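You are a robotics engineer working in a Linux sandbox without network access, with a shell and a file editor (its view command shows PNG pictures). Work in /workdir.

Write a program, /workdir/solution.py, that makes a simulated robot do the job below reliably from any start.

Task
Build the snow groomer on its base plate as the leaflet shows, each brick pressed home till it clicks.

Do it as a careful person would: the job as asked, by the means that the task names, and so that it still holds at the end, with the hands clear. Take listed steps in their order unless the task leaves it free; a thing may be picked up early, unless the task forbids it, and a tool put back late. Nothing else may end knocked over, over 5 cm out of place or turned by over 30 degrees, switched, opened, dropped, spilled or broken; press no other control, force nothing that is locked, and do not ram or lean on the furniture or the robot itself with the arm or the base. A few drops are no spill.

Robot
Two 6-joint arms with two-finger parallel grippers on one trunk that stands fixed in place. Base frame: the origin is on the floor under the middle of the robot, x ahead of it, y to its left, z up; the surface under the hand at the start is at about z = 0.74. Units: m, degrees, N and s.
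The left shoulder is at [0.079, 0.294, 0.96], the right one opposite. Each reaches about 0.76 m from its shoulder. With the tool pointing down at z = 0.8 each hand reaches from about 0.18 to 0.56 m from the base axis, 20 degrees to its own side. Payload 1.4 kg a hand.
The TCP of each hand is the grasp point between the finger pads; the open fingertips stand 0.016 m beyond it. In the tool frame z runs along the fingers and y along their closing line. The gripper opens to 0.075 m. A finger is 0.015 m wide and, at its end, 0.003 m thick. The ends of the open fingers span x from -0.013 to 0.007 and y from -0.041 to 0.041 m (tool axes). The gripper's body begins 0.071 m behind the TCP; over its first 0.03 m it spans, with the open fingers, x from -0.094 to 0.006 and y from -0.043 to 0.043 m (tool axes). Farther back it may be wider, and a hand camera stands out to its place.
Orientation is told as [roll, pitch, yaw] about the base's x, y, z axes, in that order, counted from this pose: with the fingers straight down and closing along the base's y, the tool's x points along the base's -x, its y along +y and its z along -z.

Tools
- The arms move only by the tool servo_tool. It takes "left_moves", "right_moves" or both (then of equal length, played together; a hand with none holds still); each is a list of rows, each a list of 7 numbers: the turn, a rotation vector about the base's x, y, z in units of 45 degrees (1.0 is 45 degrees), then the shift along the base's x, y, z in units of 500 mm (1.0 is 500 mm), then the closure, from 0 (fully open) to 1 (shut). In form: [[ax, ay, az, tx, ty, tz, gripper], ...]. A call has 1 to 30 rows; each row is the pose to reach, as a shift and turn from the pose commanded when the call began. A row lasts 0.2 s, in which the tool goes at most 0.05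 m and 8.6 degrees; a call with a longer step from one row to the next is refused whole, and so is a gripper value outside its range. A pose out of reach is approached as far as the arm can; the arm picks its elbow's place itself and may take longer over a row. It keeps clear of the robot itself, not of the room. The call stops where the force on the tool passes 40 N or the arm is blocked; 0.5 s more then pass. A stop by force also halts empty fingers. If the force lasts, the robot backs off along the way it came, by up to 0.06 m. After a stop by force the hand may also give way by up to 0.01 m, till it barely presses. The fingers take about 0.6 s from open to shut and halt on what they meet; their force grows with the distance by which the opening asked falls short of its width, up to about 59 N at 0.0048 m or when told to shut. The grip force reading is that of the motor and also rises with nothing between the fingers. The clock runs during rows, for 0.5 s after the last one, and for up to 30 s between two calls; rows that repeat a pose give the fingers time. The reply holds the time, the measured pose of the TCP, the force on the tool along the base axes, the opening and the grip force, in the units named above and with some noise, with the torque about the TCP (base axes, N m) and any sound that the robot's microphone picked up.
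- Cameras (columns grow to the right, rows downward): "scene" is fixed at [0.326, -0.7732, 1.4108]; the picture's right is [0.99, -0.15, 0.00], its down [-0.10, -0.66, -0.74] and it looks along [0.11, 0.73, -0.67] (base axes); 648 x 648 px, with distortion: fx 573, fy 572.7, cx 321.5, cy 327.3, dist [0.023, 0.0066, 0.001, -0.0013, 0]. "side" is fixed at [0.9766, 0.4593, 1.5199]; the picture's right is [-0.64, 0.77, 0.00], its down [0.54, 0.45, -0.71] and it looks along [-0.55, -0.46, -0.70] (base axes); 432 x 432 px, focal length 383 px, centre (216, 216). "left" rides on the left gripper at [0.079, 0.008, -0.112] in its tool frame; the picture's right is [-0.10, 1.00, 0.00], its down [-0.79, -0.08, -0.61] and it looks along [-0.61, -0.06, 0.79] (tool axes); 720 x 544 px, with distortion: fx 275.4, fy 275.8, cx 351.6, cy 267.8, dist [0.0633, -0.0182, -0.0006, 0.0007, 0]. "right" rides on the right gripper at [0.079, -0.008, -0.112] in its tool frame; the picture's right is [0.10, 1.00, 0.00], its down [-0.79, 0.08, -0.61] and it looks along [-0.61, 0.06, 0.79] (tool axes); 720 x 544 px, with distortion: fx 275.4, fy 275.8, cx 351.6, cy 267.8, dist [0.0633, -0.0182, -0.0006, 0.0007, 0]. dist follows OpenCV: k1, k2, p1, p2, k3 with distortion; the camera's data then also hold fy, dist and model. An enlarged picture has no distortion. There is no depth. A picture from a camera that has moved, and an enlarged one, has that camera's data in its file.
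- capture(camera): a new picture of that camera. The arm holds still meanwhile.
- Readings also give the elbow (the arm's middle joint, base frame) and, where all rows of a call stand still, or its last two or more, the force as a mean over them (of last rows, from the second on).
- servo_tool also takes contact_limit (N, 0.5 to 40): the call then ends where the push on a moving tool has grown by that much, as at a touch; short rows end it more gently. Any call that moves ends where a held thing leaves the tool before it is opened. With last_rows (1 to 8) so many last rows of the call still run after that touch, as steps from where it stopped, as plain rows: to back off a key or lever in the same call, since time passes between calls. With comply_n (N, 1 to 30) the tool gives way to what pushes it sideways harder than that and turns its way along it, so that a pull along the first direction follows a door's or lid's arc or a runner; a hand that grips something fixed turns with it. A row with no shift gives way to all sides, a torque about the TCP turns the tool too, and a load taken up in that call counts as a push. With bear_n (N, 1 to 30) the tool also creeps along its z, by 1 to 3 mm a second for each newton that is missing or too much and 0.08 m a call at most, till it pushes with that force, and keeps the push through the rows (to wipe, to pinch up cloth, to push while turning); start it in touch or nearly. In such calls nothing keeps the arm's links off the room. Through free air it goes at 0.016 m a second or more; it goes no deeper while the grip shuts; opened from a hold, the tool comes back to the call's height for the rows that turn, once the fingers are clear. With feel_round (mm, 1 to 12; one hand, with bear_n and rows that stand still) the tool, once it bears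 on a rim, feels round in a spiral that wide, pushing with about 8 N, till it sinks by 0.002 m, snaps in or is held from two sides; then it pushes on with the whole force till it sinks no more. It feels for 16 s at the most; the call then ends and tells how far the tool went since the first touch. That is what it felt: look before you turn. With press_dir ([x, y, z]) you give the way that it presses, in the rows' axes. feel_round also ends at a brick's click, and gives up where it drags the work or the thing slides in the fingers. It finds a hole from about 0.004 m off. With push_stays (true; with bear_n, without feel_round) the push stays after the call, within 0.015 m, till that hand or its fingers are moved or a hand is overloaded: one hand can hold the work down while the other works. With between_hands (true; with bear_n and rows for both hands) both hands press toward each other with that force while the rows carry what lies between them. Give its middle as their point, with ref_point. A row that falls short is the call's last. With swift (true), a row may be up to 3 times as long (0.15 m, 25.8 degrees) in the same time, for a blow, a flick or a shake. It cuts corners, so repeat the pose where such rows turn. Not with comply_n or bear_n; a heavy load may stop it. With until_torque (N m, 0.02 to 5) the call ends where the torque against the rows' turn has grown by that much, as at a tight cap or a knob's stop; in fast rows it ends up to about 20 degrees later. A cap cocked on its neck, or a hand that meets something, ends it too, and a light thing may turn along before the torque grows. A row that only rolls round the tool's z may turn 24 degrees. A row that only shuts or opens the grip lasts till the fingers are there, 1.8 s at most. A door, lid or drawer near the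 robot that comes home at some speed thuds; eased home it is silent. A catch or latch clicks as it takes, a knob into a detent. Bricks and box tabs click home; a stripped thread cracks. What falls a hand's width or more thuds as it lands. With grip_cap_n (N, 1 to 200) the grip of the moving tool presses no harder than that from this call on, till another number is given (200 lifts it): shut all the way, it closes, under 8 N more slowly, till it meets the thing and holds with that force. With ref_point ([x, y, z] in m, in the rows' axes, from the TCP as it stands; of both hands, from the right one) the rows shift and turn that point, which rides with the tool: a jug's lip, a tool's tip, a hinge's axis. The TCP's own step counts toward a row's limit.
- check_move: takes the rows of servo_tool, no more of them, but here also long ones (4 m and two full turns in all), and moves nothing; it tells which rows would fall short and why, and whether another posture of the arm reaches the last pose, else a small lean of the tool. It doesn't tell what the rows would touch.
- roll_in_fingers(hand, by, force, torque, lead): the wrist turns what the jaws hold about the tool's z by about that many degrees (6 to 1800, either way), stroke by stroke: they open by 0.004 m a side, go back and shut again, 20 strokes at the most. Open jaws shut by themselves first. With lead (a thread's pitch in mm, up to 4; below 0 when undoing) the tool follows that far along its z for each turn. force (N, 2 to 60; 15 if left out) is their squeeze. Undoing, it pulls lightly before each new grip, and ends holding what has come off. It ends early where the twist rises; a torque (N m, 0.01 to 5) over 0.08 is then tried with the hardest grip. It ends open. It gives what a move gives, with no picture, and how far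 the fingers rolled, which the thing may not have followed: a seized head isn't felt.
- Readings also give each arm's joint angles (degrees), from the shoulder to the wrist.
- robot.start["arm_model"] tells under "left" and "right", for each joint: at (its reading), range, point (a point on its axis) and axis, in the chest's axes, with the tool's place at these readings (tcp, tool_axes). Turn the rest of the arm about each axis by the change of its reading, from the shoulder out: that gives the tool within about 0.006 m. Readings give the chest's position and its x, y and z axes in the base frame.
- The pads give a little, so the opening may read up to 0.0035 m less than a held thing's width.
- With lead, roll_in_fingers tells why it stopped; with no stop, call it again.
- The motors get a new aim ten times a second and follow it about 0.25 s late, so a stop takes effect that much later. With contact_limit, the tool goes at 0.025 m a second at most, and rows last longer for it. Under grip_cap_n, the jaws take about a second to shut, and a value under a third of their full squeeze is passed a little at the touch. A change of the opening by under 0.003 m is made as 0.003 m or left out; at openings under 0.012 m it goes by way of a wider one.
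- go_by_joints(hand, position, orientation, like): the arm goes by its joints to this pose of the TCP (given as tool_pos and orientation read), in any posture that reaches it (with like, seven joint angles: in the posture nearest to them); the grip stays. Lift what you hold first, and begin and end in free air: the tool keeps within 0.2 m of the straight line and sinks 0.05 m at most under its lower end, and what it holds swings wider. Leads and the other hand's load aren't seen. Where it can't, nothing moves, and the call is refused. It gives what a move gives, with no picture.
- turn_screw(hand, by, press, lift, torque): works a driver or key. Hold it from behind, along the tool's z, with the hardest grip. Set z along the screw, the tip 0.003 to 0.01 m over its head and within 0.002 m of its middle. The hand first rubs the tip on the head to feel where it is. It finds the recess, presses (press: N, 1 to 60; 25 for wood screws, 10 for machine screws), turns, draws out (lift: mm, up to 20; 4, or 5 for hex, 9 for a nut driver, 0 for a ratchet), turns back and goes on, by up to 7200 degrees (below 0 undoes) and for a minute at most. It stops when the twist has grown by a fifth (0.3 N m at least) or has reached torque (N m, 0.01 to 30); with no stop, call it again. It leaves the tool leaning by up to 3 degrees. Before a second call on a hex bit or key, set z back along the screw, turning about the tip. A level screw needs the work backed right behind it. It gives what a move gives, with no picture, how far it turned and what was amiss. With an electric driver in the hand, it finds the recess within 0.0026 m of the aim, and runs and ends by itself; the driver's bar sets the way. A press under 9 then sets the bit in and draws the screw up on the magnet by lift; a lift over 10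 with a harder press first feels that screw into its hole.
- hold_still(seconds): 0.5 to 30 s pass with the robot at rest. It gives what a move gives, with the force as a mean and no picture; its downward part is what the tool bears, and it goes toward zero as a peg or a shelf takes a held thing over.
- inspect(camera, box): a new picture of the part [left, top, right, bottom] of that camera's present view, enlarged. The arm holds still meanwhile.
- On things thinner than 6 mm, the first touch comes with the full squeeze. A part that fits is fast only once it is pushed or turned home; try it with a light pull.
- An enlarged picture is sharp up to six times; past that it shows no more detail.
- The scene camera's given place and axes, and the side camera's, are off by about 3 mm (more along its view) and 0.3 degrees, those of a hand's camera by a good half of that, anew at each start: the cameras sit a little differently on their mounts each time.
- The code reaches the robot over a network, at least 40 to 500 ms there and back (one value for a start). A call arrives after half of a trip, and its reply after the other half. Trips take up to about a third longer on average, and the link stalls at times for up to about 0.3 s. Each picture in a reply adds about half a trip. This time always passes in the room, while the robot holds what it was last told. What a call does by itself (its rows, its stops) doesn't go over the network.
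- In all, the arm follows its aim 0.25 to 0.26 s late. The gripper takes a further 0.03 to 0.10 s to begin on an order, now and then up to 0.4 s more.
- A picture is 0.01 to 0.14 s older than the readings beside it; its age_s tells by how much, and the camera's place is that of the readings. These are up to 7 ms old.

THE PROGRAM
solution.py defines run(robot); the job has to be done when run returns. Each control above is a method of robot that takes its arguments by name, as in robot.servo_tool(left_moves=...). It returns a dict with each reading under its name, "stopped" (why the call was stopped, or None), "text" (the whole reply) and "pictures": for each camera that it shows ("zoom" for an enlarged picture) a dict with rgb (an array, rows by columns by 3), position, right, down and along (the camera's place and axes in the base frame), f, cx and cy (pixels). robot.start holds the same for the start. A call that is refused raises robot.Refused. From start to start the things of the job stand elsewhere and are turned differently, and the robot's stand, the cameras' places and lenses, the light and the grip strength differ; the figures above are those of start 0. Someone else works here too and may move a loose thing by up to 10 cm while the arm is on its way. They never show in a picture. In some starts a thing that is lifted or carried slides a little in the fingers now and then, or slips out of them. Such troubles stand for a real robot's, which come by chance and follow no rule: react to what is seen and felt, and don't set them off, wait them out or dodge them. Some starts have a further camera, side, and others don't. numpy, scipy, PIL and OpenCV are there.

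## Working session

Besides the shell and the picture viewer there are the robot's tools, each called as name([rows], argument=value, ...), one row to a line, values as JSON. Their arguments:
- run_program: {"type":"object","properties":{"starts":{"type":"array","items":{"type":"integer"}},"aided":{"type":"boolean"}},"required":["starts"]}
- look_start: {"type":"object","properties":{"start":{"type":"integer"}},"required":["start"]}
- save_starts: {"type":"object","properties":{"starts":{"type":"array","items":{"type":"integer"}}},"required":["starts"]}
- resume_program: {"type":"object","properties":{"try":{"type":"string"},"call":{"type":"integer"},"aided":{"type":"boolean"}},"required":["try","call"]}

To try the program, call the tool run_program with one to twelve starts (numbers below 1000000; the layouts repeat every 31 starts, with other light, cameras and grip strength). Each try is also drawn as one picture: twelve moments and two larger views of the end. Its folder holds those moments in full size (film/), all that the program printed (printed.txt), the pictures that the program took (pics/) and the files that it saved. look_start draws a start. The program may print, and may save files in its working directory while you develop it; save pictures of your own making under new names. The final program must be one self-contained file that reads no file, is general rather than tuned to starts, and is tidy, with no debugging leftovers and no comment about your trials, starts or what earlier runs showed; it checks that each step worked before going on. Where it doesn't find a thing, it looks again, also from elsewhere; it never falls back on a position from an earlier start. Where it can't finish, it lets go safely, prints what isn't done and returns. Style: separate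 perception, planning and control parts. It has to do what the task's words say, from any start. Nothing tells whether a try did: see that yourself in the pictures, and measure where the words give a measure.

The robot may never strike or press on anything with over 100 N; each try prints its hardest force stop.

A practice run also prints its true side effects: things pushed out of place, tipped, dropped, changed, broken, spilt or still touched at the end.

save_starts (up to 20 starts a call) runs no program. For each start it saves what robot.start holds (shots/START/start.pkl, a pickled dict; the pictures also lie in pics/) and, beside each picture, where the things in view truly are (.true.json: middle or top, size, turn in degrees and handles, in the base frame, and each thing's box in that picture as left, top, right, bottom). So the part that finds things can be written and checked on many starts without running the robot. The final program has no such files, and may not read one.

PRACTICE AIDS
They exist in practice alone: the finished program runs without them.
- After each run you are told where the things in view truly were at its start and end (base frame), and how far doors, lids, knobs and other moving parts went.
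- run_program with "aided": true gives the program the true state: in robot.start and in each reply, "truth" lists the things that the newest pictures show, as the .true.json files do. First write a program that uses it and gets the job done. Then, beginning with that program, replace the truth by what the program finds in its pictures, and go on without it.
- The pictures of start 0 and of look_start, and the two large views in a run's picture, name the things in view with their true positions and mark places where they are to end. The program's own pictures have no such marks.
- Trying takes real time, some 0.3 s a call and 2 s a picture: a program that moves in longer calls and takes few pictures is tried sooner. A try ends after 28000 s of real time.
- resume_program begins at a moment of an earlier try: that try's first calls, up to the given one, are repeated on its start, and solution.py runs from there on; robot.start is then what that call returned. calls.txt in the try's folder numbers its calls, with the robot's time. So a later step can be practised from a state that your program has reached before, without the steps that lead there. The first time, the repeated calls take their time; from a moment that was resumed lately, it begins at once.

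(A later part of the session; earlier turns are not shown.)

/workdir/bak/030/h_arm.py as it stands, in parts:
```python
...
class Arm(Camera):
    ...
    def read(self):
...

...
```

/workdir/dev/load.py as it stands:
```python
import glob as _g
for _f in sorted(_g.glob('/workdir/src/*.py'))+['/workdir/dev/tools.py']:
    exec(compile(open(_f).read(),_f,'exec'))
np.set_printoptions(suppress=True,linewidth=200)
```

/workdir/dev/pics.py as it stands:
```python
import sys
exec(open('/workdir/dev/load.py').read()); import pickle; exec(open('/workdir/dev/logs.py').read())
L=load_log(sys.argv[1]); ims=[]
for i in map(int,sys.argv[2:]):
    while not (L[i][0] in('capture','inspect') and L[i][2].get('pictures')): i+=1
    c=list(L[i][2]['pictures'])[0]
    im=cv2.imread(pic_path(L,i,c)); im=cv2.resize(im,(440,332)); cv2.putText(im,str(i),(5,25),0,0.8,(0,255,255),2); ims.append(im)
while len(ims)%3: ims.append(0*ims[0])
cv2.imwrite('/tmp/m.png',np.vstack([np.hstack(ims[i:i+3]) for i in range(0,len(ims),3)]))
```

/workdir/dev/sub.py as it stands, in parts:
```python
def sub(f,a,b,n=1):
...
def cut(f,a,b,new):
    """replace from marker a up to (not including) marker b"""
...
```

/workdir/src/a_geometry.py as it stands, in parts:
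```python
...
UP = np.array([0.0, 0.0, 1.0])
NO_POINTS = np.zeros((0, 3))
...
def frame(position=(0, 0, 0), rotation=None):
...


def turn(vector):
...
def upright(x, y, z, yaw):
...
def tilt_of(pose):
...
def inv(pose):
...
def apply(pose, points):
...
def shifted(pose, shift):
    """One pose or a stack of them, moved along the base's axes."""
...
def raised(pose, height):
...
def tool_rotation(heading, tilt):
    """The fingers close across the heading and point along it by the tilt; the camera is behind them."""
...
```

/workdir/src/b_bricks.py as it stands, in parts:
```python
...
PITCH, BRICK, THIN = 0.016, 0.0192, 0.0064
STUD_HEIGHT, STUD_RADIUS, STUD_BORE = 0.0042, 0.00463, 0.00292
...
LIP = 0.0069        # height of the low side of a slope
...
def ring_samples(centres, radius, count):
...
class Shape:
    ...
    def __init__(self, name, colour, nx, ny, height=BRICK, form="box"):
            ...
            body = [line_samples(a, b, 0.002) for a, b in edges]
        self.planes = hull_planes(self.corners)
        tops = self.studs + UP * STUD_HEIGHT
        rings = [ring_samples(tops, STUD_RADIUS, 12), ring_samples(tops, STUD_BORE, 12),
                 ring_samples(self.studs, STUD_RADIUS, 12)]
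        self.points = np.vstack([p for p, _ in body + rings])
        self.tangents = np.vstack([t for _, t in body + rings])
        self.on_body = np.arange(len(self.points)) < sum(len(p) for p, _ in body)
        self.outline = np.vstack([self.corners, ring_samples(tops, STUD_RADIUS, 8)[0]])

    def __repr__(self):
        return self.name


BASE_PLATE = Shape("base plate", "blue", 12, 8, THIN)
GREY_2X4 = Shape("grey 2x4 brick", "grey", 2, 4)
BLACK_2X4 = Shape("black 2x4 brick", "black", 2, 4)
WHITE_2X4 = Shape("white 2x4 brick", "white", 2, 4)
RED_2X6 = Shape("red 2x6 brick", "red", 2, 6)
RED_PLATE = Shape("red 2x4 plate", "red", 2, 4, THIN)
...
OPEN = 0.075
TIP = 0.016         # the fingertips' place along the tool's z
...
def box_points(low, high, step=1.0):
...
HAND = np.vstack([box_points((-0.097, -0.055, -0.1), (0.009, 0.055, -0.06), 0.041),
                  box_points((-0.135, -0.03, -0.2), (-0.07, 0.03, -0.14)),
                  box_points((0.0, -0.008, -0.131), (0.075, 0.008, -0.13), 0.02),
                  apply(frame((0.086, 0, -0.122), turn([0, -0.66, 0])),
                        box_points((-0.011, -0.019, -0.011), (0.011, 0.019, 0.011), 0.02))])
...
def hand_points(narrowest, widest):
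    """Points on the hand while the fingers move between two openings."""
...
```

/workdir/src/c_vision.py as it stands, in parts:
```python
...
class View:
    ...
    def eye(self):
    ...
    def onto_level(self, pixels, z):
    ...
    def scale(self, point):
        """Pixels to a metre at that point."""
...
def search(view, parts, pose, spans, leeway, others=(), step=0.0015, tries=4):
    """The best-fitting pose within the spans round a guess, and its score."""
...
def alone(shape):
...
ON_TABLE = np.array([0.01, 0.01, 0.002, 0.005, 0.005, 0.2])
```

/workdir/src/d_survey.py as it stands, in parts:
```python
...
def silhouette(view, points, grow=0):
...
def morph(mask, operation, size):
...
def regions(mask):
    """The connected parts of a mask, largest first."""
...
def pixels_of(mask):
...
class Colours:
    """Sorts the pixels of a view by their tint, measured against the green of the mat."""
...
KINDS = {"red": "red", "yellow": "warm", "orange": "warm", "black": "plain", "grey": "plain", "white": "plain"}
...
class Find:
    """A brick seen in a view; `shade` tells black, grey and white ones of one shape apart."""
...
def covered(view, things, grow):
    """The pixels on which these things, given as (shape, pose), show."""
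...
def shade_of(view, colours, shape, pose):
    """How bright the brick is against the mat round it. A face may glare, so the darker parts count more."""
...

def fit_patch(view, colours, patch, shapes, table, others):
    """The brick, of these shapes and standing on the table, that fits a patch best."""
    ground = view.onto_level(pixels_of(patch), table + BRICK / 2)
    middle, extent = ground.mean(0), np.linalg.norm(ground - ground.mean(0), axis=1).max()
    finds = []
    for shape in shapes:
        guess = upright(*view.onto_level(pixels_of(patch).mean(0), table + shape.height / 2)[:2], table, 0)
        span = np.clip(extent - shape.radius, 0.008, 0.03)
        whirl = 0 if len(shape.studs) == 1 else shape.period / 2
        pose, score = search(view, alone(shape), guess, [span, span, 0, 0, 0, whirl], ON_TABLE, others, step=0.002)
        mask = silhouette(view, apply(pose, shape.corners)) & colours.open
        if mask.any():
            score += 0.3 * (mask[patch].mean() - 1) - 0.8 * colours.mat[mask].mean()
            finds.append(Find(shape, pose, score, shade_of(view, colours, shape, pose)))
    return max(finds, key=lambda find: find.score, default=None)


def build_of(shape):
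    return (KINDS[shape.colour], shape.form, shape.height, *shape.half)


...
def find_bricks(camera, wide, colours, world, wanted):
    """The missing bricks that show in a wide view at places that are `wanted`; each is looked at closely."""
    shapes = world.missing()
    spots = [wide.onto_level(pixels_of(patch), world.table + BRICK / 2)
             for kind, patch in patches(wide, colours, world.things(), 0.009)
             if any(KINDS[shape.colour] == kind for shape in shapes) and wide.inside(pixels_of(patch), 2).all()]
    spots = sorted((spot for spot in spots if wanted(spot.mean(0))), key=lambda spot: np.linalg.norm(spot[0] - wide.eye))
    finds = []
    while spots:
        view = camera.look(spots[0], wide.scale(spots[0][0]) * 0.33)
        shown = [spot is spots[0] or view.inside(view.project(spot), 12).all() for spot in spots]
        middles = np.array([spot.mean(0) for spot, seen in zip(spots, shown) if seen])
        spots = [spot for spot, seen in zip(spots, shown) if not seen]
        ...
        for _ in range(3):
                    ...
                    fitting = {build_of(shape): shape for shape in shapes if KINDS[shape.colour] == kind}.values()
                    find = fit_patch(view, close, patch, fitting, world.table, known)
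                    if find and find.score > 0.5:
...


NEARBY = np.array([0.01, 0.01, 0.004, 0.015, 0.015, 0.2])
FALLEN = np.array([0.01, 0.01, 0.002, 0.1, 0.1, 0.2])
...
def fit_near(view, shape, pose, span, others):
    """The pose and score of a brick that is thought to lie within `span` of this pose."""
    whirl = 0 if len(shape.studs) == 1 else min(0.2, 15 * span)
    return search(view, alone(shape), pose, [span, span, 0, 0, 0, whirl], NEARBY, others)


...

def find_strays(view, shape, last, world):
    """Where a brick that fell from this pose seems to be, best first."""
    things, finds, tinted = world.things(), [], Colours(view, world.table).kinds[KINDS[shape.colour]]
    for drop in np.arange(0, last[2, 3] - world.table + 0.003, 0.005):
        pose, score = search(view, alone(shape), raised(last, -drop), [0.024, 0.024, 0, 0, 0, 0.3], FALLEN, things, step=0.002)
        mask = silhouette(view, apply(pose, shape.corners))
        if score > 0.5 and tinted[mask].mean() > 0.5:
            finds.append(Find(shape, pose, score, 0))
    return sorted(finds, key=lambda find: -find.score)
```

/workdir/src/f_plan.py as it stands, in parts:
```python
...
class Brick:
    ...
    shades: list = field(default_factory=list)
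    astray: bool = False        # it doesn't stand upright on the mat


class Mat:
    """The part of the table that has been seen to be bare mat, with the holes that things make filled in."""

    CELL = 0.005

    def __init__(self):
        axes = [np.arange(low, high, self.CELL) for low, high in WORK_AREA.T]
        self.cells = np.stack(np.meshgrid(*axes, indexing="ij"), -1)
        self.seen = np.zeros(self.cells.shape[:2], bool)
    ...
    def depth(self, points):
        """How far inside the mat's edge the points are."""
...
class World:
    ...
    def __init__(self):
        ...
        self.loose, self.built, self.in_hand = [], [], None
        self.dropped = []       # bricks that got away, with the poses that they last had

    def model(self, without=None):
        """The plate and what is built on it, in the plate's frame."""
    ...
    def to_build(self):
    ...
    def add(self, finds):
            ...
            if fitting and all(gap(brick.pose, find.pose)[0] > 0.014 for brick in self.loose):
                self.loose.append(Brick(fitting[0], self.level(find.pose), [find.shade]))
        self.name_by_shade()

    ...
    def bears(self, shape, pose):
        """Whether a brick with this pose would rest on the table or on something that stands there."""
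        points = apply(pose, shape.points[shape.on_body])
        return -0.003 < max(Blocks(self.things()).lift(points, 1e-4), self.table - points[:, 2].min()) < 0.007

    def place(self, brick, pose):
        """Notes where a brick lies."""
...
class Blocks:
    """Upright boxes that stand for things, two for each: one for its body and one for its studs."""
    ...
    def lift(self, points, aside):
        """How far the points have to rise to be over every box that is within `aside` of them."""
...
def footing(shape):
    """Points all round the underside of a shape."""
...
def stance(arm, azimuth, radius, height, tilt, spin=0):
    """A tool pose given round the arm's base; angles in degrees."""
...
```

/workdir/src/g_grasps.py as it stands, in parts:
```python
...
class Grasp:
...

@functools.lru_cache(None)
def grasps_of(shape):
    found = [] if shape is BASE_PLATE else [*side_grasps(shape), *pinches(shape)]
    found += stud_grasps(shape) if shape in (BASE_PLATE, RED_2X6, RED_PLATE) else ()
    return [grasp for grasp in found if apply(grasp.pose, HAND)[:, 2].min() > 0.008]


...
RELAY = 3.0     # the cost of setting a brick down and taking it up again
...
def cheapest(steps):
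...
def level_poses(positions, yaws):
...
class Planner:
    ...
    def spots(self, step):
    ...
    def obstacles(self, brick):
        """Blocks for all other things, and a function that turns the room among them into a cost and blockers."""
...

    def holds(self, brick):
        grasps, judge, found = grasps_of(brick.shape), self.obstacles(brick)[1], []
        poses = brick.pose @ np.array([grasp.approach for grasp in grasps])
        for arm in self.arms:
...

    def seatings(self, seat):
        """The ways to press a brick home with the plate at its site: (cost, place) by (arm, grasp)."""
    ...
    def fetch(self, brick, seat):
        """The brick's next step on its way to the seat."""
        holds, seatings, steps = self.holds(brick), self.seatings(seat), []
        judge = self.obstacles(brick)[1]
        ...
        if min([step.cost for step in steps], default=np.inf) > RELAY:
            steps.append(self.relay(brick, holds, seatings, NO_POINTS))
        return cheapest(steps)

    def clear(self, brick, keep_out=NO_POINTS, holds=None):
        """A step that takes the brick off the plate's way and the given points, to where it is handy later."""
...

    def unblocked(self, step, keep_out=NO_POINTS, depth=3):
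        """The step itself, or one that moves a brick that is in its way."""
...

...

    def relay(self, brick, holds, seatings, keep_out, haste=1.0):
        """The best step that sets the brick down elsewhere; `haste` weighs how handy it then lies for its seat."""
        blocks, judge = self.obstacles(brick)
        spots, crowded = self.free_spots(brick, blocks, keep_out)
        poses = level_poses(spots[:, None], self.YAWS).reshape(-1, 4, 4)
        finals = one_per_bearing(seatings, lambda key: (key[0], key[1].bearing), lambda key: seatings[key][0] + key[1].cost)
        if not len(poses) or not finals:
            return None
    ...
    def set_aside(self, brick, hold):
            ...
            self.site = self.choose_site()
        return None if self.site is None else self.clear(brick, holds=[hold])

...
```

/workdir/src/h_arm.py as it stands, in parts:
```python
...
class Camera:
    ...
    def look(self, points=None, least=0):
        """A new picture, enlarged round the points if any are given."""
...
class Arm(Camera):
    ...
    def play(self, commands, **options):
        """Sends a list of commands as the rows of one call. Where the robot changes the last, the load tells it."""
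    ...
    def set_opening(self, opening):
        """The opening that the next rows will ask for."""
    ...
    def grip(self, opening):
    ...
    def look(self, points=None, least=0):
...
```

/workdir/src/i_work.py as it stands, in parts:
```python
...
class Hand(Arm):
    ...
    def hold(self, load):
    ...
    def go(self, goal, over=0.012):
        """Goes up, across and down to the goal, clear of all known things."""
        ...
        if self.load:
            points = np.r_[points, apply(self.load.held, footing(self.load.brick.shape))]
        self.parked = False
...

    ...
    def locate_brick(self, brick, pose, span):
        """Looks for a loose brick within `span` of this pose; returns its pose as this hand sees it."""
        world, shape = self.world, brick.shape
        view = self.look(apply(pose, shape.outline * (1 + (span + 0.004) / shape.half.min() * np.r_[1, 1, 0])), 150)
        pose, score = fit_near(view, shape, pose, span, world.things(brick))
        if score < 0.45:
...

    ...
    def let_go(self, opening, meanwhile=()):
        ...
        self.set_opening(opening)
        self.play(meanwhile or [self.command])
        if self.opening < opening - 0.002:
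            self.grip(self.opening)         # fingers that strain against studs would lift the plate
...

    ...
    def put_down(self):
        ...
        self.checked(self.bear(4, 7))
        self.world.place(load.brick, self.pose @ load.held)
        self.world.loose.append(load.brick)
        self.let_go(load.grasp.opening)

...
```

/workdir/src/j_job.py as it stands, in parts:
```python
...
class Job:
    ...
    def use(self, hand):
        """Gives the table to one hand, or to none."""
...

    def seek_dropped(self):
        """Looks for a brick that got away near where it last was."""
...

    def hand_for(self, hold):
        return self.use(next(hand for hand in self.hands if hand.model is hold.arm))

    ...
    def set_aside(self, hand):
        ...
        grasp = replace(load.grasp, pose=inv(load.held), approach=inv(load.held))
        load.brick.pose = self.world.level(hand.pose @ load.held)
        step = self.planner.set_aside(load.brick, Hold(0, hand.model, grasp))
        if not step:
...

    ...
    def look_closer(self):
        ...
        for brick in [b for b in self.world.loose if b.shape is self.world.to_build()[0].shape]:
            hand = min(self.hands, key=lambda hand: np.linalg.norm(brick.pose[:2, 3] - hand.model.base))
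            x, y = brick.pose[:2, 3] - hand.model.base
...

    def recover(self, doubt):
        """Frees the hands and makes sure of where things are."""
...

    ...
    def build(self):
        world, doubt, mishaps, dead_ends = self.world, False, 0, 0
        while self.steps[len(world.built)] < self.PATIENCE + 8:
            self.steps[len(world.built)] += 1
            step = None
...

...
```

```bash
cd /workdir; for f in runs/0{19,2*,3*}_*/trace.txt; do grep -A2 "slipped out" $f | grep -v "^--" | grep "slipped\|STRAY" | cut -c1-150 | sed "s|^|$(echo $f | cut -d/ -f2) |"; done | sed 's/MISHAP the //; s/np.True_/T/g; s/np.False_/F/g' | cut -c1-150; grep -B8 "slipped out" runs/033_start149/trace.txt | cut -c1-160; python dev/pics.py 033_start149 $(grep "STRAY" runs/033_start149/trace.txt | sed 's/\[\([0-9]*\)\].*/\1/')
```

```text
025_start107 [510] yellow 1x2 brick slipped out of the left hand
025_start107 [513] STRAY yellow 1x2 brick []
031_start146 [436] red 2x6 brick slipped out of the left hand
031_start146 [438] STRAY red 2x6 brick [('0.87', '-3.2 1.2 -27.7 0.1 0.4 -3.4', T), ('0.87', '-3.2 1.2 -27.8 0.1 0.4 -3.4', T), ('0.62', '-1.9 5.0 -2
031_start147 [396] black 2x4 brick slipped out of the left hand
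031_start147 [398] STRAY black 2x4 brick [('0.81', '6.1 0.9 -25.4 -0.0 -0.2 2.7', F), ('0.81', '6.1 0.9 -25.5 -0.0 -0.2 2.7', T), ('0.81', '6.1 0.8 
033_start149 [290] yellow 1x2 brick slipped out of the right hand
033_start149 [292] STRAY yellow 1x2 brick []
[280]    model 0.72 -1.2 -0.5 -0.3 -0.7 0.2 0.4
[280]    DONE short 0 q [44. 68. 34. 66. 92.  4.]
[280] STEP BUILD yellow 1x2 brick right 0/32 cost 0.0 from [ 0.431 -0.289] to [ 0.024 -0.032] t=552
[283]    near 0.82 -0.2 -1.3 -1.3 -0.1 -0.1 0.1
[285]    near 0.82 0.3 -0.7 -0.2 0.0 0.1 -0.2
[287]    shut 30.9 0.0 0.1 -0.5 0.4 0.1 -0.2
[289]    held 0.77 0.1 0.4 0.0 -0.2 0.2 0.3
[290]       ~ {} the held thing left the tool
[290] MISHAP the yellow 1x2 brick slipped out of the right hand
```

View /tmp/m.png

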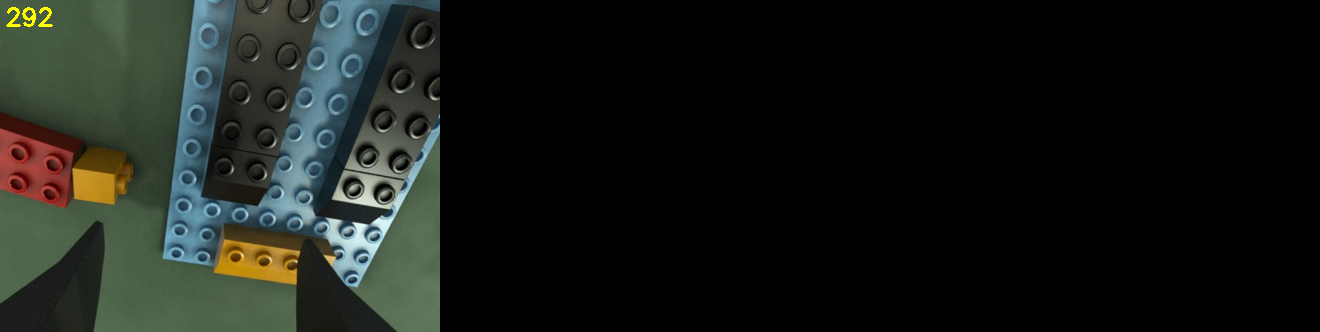

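```bash
cd /workdir; python - <<'E'
exec(open('/workdir/dev/sub.py').read())
f='src/b_bricks.py'
sub(f,'''        self.outline = np.vstack([self.corners, ring_samples(tops, STUD_RADIUS, 8)[0]])

''','''        self.outline = np.vstack([self.corners, ring_samples(tops, STUD_RADIUS, 8)[0]])
        sides = [(side, 90) for side in np.arange(0, self.period - 0.01, np.pi / (6 if form == "round" else 2))]
        self.falls = [self.settled(turn([0, np.radians(tilt), 0]) @ turn(-UP * side))      # the ways it lies if toppled
                      for side, tilt in sides + [(0, 139 if form == "slope" else 180)]]

    def settled(self, rotation):
        """The pose in which the shape, turned so, stands on the origin."""
        points = self.outline @ rotation.T
        return frame(-np.r_[(points.min(0) + points.max(0))[:2] / 2, points[:, 2].min()], rotation)

''')

f='src/d_survey.py'
cut(f,'def fit_patch(','def build_of(','''def fit_patch(view, colours, patch, shapes, level, others, leeway=ON_TABLE, fallen=False):
    """The brick, of these shapes and resting on that level, that fits a patch best; it is upright unless it has fallen."""
    ground = view.onto_level(pixels_of(patch), level + BRICK / 2)
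    extent, finds = np.linalg.norm(ground - ground.mean(0), axis=1).max(), []
    for shape in shapes:
        tries = [(np.eye(4), 0, 0 if len(shape.studs) == 1 else shape.period / 2)]
        tries += [(rest, yaw, np.pi / 6) for rest in shape.falls * fallen for yaw in np.arange(6) * np.pi / 3]
        span = np.clip(extent - shape.radius, 0.008, 0.012 if fallen else 0.03)
        for rest, yaw, whirl in tries:
            middle = view.onto_level(pixels_of(patch).mean(0), level + apply(rest, UP * shape.height / 2)[2])
            pose, score = search(view, [(shape, rest)], upright(*middle[:2], level, yaw), [span, span, 0, 0, 0, whirl],
                                 leeway, others, step=0.002, tries=4 if whirl > np.pi / 6 or not whirl else 1)
            pose = pose @ rest
            mask = silhouette(view, apply(pose, shape.corners)) & colours.open
            if mask.any():
                score += 0.3 * (mask[patch].mean() - 1) - 0.8 * colours.mat[mask].mean()
                finds.append(Find(shape, pose, score, shade_of(view, colours, shape, pose)))
    return max(finds, key=lambda find: find.score, default=None)


''')
sub(f,'''find = fit_patch(view, close, patch, fitting, world.table, known)''','''find = fit_patch(view, close, patch, fitting, world.table, known, fallen=world.disturbed)''')
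sub(f,'''    whirl = 0 if len(shape.studs) == 1 else min(0.2, 15 * span)
    return search(view, alone(shape), pose, [span, span, 0, 0, 0, whirl], NEARBY, others)
''','''    rest = shape.settled(pose[:3, :3])
    whirl = 0 if len(shape.studs) == 1 and tilt_of(pose) < 0.3 else min(0.2, 15 * span)
    pose, score = search(view, [(shape, rest)], pose @ inv(rest), [span, span, 0, 0, 0, whirl], NEARBY, others)
    return pose @ rest, score
''')
cut(f,'def find_strays(','','''def find_strays(view, shape, last, world):
    """Where a brick that fell from this pose seems to be, best first: upright right below it, or anyhow farther off."""
    things, colours, kind, finds = world.things(), Colours(view, world.table), KINDS[shape.colour], []
    for drop in np.arange(0, last[2, 3] - world.table + 0.003, 0.005) if tilt_of(last) < 0.3 else ():
        pose, score = search(view, alone(shape), raised(last, -drop), [0.024, 0.024, 0, 0, 0, 0.3], FALLEN, things, step=0.002)
        mask = silhouette(view, apply(pose, shape.corners))
        if score > 0.5 and colours.kinds[kind][mask].mean() > 0.5:
            finds.append(Find(shape, pose, score - 0.8 * colours.mat[mask].mean(), 0))
    taken = covered(view, [thing for thing in things if KINDS.get(thing[0].colour) == kind], 0.003)
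    unknown = colours.kinds[kind] & ~taken & (world.mat.depth(colours.ground) > 0)
    for patch in regions(morph(unknown, cv2.MORPH_OPEN, 0.005 * view.scale(last[:3, 3])))[:3]:
        for level in world.levels(view, pixels_of(patch).mean(0)):
            finds.append(fit_patch(view, colours, patch, [shape], level, things, FALLEN if level > world.table else ON_TABLE, True))
    return sorted((find for find in finds if find and find.score > 0.5), key=lambda find: -find.score)
''')

f='src/f_plan.py'
sub(f,'''    astray: bool = False        # it doesn't stand upright on the mat
''','''    astray: bool = False        # it doesn't stand upright on the mat

    @property
    def toppled(self):
        return tilt_of(self.pose) > 0.7

    @property
    def rest(self):
        """The pose in which it would stand on the origin."""
        return self.shape.settled(self.pose[:3, :3]) if self.toppled else np.eye(4)
''')
sub(f,'''        self.dropped = []       # bricks that got away, with the poses that they last had
''','''        self.dropped = []       # bricks that got away, with the poses that they last had
        self.disturbed = False  # bricks may have fallen over
''')
sub(f,'''                self.loose.append(Brick(fitting[0], self.level(find.pose), [find.shade]))
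''','''                self.loose.append(Brick(fitting[0], find.pose, [find.shade]))
                self.place(self.loose[-1], find.pose)
''')
sub(f,'''        points = apply(pose, shape.points[shape.on_body])
        return -0.003 < max(Blocks(self.things()).lift(points, 1e-4), self.table - points[:, 2].min()) < 0.007
''','''        points = apply(pose, shape.points)
        return -0.003 < max(Blocks(self.things()).lift(points, 1e-4), self.table - points[:, 2].min()) < 0.007

    def levels(self, view, pixel):
        """The heights of the tops on which a brick that shows at that pixel may lie."""
        blocks, found = Blocks(self.things()), []
        for level in sorted([self.table, *blocks.top[1::2]]):
            spot = view.onto_level(pixel, level + BRICK / 2)[None] - UP * BRICK / 2
            if (level == self.table or blocks.lift(spot, 0.008) > -0.002) and blocks.lift(spot, 1e-4) < 0.002 \\
                    and level > max(found, default=0) + 0.002:
                found.append(level)
        return found
''')

f='src/g_grasps.py'
sub(f,'''@functools.lru_cache(None)
def grasps_of(shape):''','''def clears_table(pose, grasp):
    """Whether the hand stays over the table on which a brick with this pose rests at z = 0."""
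    tool = pose @ grasp.approach
    return apply(tool, HAND)[:, 2].min() > 0.008 and apply(tool, hand_points(grasp.width, grasp.opening))[:, 2].min() > 0.001


def closing_lines(brick):
    """The level lines along which fingers can close on a toppled brick, as (way, middle, width) in its frame."""
    shape, up = brick.shape, brick.pose[2, :3]
    x, y, z = turn(UP * np.arctan2(up[1], up[0]) * (shape.form == "round")).T
    tall = shape.height + STUD_HEIGHT
    lines = [(x, UP * (0.7 * LIP if shape.form == "slope" else shape.height / 2), 2 * shape.half[0]),
             (y, UP * shape.height / 2, 2 * shape.half[1]), (z, shape.studs.mean(0) * [1, 1, 0] + UP * tall / 2, tall)]
    return [(way, middle, width) for way, middle, width in lines if abs(way @ up) < 0.35 and width < OPEN - 0.008]


def toppled_grasps(brick, way, middle, width):
    """The grasps along one closing line of a toppled brick; the fingertips go as far as its middle or beyond."""
    rest, grasps = brick.rest, []
    across = rest[:3, :3] @ way
    for side, tilt, beyond, spare in itertools.product((-1, 1), (-40, -35, -27, -15, 0, 15, 30, 45, 50, 53, 60),
                                                       (0.004, 0.001, -0.002), (0.018, 0.009)):
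        rotation = tool_rotation(np.arctan2(across[1], across[0]) + side * np.pi / 2, np.radians(tilt))
        pose = inv(rest) @ frame(apply(rest, middle) + rotation[:, 2] * (beyond - TIP), rotation)
        cost = 0.4 * (spare < 0.015) + 200 * (0.004 - beyond) + (tilt / 40) ** 2 + abs(way[2])
        grasps.append(Grasp(pose, pose, width, min(width + spare, OPEN), cost, np.inf, False))
    return [grasp for grasp in grasps if clears_table(rest, grasp)]


def turnings(brick, way, only_way):
    """The rests, each with a cost, that about a quarter turn round a closing line brings nearer to upright.

    A brick falls the last few degrees by itself. One that is too long to be taken by its ends is stood on one first."""
    for angle in np.radians([100, -100, 90, -90, 80, -80]):
        rest = brick.shape.settled(brick.pose[:3, :3] @ turn(way * angle))
        if only_way and abs(way[2]) > 0.5 or tilt_of(brick.pose) - tilt_of(rest) > abs(angle) - 0.17:
            yield rest, 3 * (np.radians(100) - abs(angle))


@functools.lru_cache(None)
def grasps_of(shape):''')
sub(f,'''    return [grasp for grasp in found if apply(grasp.pose, HAND)[:, 2].min() > 0.008]
''','''    return [grasp for grasp in found if clears_table(np.eye(4), grasp)]
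''')
sub(f,'''    def holds(self, brick):
        grasps, judge, found = grasps_of(brick.shape), self.obstacles(brick)[1], []
''','''    def holds(self, brick, grasps):
        judge, found = self.obstacles(brick)[1], []
''')
sub(f,'''holds, seatings, steps = self.holds(brick), self.seatings(seat), []''','''holds, seatings, steps = self.holds(brick, grasps_of(brick.shape)), self.seatings(seat), []''')
sub(f,'''            steps.append(self.relay(brick, holds, seatings, NO_POINTS))''','''            steps.append(self.relay(brick, holds, seatings, NO_POINTS, brick.rest, 1.0))''')
cut(f,'    def clear(self, brick','    def unblocked(','''    def later(self, brick):
        """The ways to press the brick home when its turn comes."""
        return self.seatings(next(seat for seat in self.world.to_build() if seat.shape is brick.shape))

    def clear(self, brick, keep_out=NO_POINTS):
        """A step that takes the brick off the plate's way and the given points, to where it is handy later."""
        if brick.toppled:
            return self.right(brick, keep_out)
        return self.relay(brick, self.holds(brick, grasps_of(brick.shape)), self.later(brick), keep_out, brick.rest, 0.3)

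    def right(self, brick, keep_out):
        """A step that turns a toppled brick toward upright, or else lays it where that can be done."""
        lines, later, steps, holds, turners = closing_lines(brick), self.later(brick), [], [], {}
        for line in lines:
            grasps = toppled_grasps(brick, *line)
            along = self.holds(brick, grasps) if grasps else []
            holds += along
            for rest, cost in turnings(brick, line[0], len(lines) == 1):
                able = [grasp for grasp in grasps if clears_table(rest, grasp)]
                turners.update({(arm, grasp): (0, None) for arm in self.arms for grasp in able})
                able = [replace(hold, cost=hold.cost + cost) for hold in along if hold.grasp in able]
                steps.append(self.relay(brick, able, later, keep_out, rest, 0.3))
        nearer = self.relay(brick, holds, turners, keep_out, brick.rest, 1.0)
        return cheapest(steps + [nearer and replace(nearer, cost=nearer.cost + 2 * RELAY)])

''')
sub(f,'''    def relay(self, brick, holds, seatings, keep_out, haste=1.0):
        """The best step that sets the brick down elsewhere; `haste` weighs how handy it then lies for its seat."""
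''','''    def relay(self, brick, holds, seatings, keep_out, rest, haste):
        """The best step that sets the brick down elsewhere in that rest; `haste` weighs how handy it then lies."""
''')
sub(f,'''        poses = level_poses(spots[:, None], self.YAWS).reshape(-1, 4, 4)
        finals''','''        poses = level_poses(spots[:, None], self.YAWS).reshape(-1, 4, 4) @ rest
        finals''')
sub(f,'''        if not len(poses) or not finals:''','''        if not (len(poses) and finals and holds):''')
sub(f,'''        return None if self.site is None else self.clear(brick, holds=[hold])''','''        return None if self.site is None else self.relay(brick, [hold], self.later(brick), NO_POINTS, brick.rest, 0.3)''')

f='src/i_work.py'
sub(f,'''            points = np.r_[points, apply(self.load.held, footing(self.load.brick.shape))]''','''            shape = self.load.brick.shape
            points = np.r_[points, apply(self.load.held, np.r_[footing(shape), shape.outline])]''')
sub(f,'''        self.world.place(load.brick, self.pose @ load.held)
        self.world.loose.append(load.brick)
''','''        falls = load.brick.toppled      # and has to be looked for once it has come to rest
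        self.world.place(load.brick, self.pose @ load.held)
        (self.world.dropped if falls else self.world.loose).append(load.brick)
''')
sub(f,'''        self.play(meanwhile or [self.command])
''','''        if self.play(meanwhile or [self.command])["stopped"]:
            self.grip(opening)
''')
sub(f,'''        view = self.look(apply(pose, shape.outline * (1 + (span + 0.004) / shape.half.min() * np.r_[1, 1, 0])), 150)
''','''        around = box_points((-1, -1, 0), (1, 1, 0), 3) * (span + 0.004)
        view = self.look((apply(pose, shape.outline)[:, None] + around).reshape(-1, 3), 150)
''')

f='src/j_job.py'
cut(f,'    def seek_dropped(self):','    def hand_for(','''    def face(self, point):
        """Takes the nearer hand to where it has a close view of that point."""
        hand = min(self.hands, key=lambda hand: np.linalg.norm(point[:2] - hand.model.base))
        x, y = point[:2] - hand.model.base
        radius = np.hypot(x, y)
        tilt = np.interp(radius, (0.42, 0.6), (0, 40))
        self.use(hand).set_opening(OPEN)
        hand.go(stance(hand.model, np.degrees(np.arctan2(y, x)), np.clip(radius - 0.05 - 0.00175 * tilt, 0.2, 0.58), 0.11, tilt))
        return hand

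    def seek_dropped(self):
        """Looks for a brick that got away near where it last was."""
        world = self.world
        brick = world.dropped.pop()
        hand = self.face(brick.pose[:3, 3])
        for reach in (0.04, 0.1):
            view = hand.look(brick.pose[:3, 3] + box_points((-reach, -reach, -0.04), (reach, reach, 0)), 200)
            for find in find_strays(view, brick.shape, brick.pose, world):
                if world.bears(brick.shape, find.pose):
                    world.place(brick, find.pose)
                    world.loose.append(brick)
                    return

''')
cut(f,'''            hand = min(self.hands, key=lambda hand: np.linalg.norm(brick.pose[:2, 3] - hand.model.base))''','    def recover(','''            self.face(brick.pose[:3, 3]).locate_brick(brick, brick.pose, 0.02)

''')
sub(f,'''        load.brick.pose = self.world.level(hand.pose @ load.held)
''','''        load.brick.pose = shifted(load.brick.pose, (hand.pose - load.brick.pose)[:3, 3] * [1, 1, 0])
''')
sub(f,'''        world, doubt, mishaps, dead_ends = self.world, False, 0, 0
''','''        world, doubt, mishaps, dead_ends = self.world, False, 0, 0
        world.disturbed = True
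''')
E
cat dev/cases.py; cat dev/test_plan.py | head -50
```

```text
# offline cases: exec after load.py
exec(open('/workdir/dev/logs.py').read())
SH={s.name:s for s in NAMES.values()}
_L={}
def cases(kind,pats=('*',)):
    out=[]
    for p in pats:
        for f in sorted(glob.glob('/workdir/data/cases_%s.pkl'%p)): out+=[c for c in pickle.load(open(f,'rb')) if c['kind']==kind]
        for f in sorted(glob.glob('/workdir/runs/%s/cases.pkl'%p)): out+=[dict(c,run=f.split('/')[-2]) for c in pickle.load(open(f,'rb')) if c['kind']==kind]
    return out
def view_of(c):
    if c['run'] not in _L: _L[c['run']]=load_log('/workdir/runs/'+c['run'])
    load_log.run='/workdir/runs/'+c['run'];L=_L[c['run']];i=c['i']
    v=View(list(with_pics(L,i)['pictures'].values())[0]);v.pose,v.tool,v.blockers=c['pose'],c['tool'],c['blockers']
    if 'mask' in c: v.hand_mask=np.unpackbits(c['mask'])[:v.valid.size].reshape(v.valid.shape)>0
    return v
def world_of(c):
    w=World();w.plate,w.table=c['plate'],c['table'];w.built=[LEAFLET[i] for i in c['built']];w.loose=[Brick(SH[n],p) for n,p in c['loose']];return w
def sheet(ims,n=3,size=(480,363)):
    ims=[cv2.resize(i,size,interpolation=cv2.INTER_AREA) for i in ims]
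    while len(ims)%n: ims.append(0*ims[0])
    cv2.imwrite('/tmp/m.png',np.vstack([np.hstack(ims[i:i+n]) for i in range(0,len(ims),n)]))
exec(open('/workdir/dev/load.py').read())
import sys,time;sys.path.insert(0,'/workdir/dev');import layouts
def setup(s,seed=0):
    d=layouts.start(s);rng=np.random.default_rng(seed+s);arms=[]
    for n in('left','right'):
        m=ArmModel(Kinematics(d['arm_model'][n],np.array(d['chest position'])),np.eye(4));m.adopt(ArmModel.USUAL+rng.normal(size=18)*ArmModel.SPREAD*.8);m.name=n;arms.append(m)
    w=World()
    for k,p in map(true_pose,layouts.truth(s)):
        if k is BASE_PLATE:w.plate=p
        else:w.loose.append(Brick(k,p))
    for c in d['pictures']:
        if c in('scene','side'):
            v=View(d['pictures'][c]);w.mat.add(v,Colours(v,.74),.74)
    return arms,w
def tilt(g): return round(np.degrees(np.arcsin(np.clip(-g.pose[2,0],-1,1))))
def draw(w,site=None,k=500):
    im=cv2.cvtColor((np.minimum(w.mat.inset*4000,120)+60*w.mat.seen).astype(np.uint8),cv2.COLOR_GRAY2BGR);im=cv2.resize(im,None,fx=k*Mat.CELL,fy=k*Mat.CELL)
    for s,p in w.things()+([(BASE_PLATE,site)] if site is not None else []):
        P=((apply(p,s.corners)[:,:2]-WORK_AREA[0])*k)[:,::-1].astype(np.int32);cv2.polylines(im,[cv2.convexHull(P)],True,(0,0,255) if p is site else (0,255,255))
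    return im[::-1,::-1]
if __name__=='__main__':
  ims=[]
  for s in map(int,sys.argv[1:]):
    arms,w=setup(s);P=Planner(arms,w);out=[];t=time.time();p0=w.plate
    for i in range(70):
        if not w.to_build():break
        st=P.next_step()
        if i==0: ims.append(draw(w,P.site,330));t1=time.time()-t
        if st is None: out.append('STUCK %s'%w.to_build()[0].shape);break
        g=st.hold.grasp;tag='%s%d%s%s'%(st.hold.arm.name[0],tilt(g),'s'*bool(g.width==STUD_PAIR),'k'*(not np.allclose(g.pose,g.approach)))
        if st.brick is None: w.plate=st.goal;out.append('DRAG'+tag)
        elif st.seat: w.loose.remove(st.brick);w.built.append(st.seat);out.append('['+tag.upper()+']')
        else: st.brick.pose=st.goal;out.append(tag)
    print(s,'t %.0f/%.0f'%(t1,time.time()-t),'n',len(out),'site r %.2f moved %.2f %.0f'%(P.distance(w.plate[:3,3]),gap(p0,w.plate)[0],np.degrees(wrap(gap(p0,w.plate)[1],np.pi))),' '.join(out),flush=True)
  while len(ims)%3:ims.append(ims[0]*0)
  cv2.imwrite('view/a.png',np.vstack([np.hstack(ims[i:i+3]) for i in range(0,len(ims),3)]))
```

```bash
cd /workdir && wc -l src/*.py
```

```text
   179 src/a_geometry.py
   154 src/b_bricks.py
   257 src/c_vision.py
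   337 src/d_survey.py
   138 src/e_calib.py
   218 src/f_plan.py
   519 src/g_grasps.py
   208 src/h_arm.py
   547 src/i_work.py
   254 src/j_job.py
  2811 total
# Notes
## Leaflet (same 15 bricks in all 31 layouts). Plate 12 (u) x 8 (v), pitch 16 mm, brick 19.2 high, plates 6.4, studs ~4.2
step2: grey 2x4 u0-1 v2-5 L0; yellow slope 2x4 u10-11 v2-5 L0 (studs u=10, slopes to +u)
step3: black slope 2x2 u7-8 v1-2 and v5-6 L0 (studs u=7)
step4: black 2x4 u3-6 v1-2 and v5-6 L0
step5: yellow 1x2 u7 v1-2, v5-6 L1; red 2x6 u5-6 v1-6 L1
step6: red 2x6 u3-4 v1-6 L1
step7: white 2x4 u5-6 v2-5 L2
step8: red plate 2x4 u5-6 v2-5 L3; red slope 2x4 u3-4 v2-5 L2 (studs u=4, slopes to -u)
step9: grey round 1x1 u4 v2 L3; orange round 2x2 u5-6 v3-4 L3+1/3
shots/N/ hold start.pkl + truth for layouts 0..30
```

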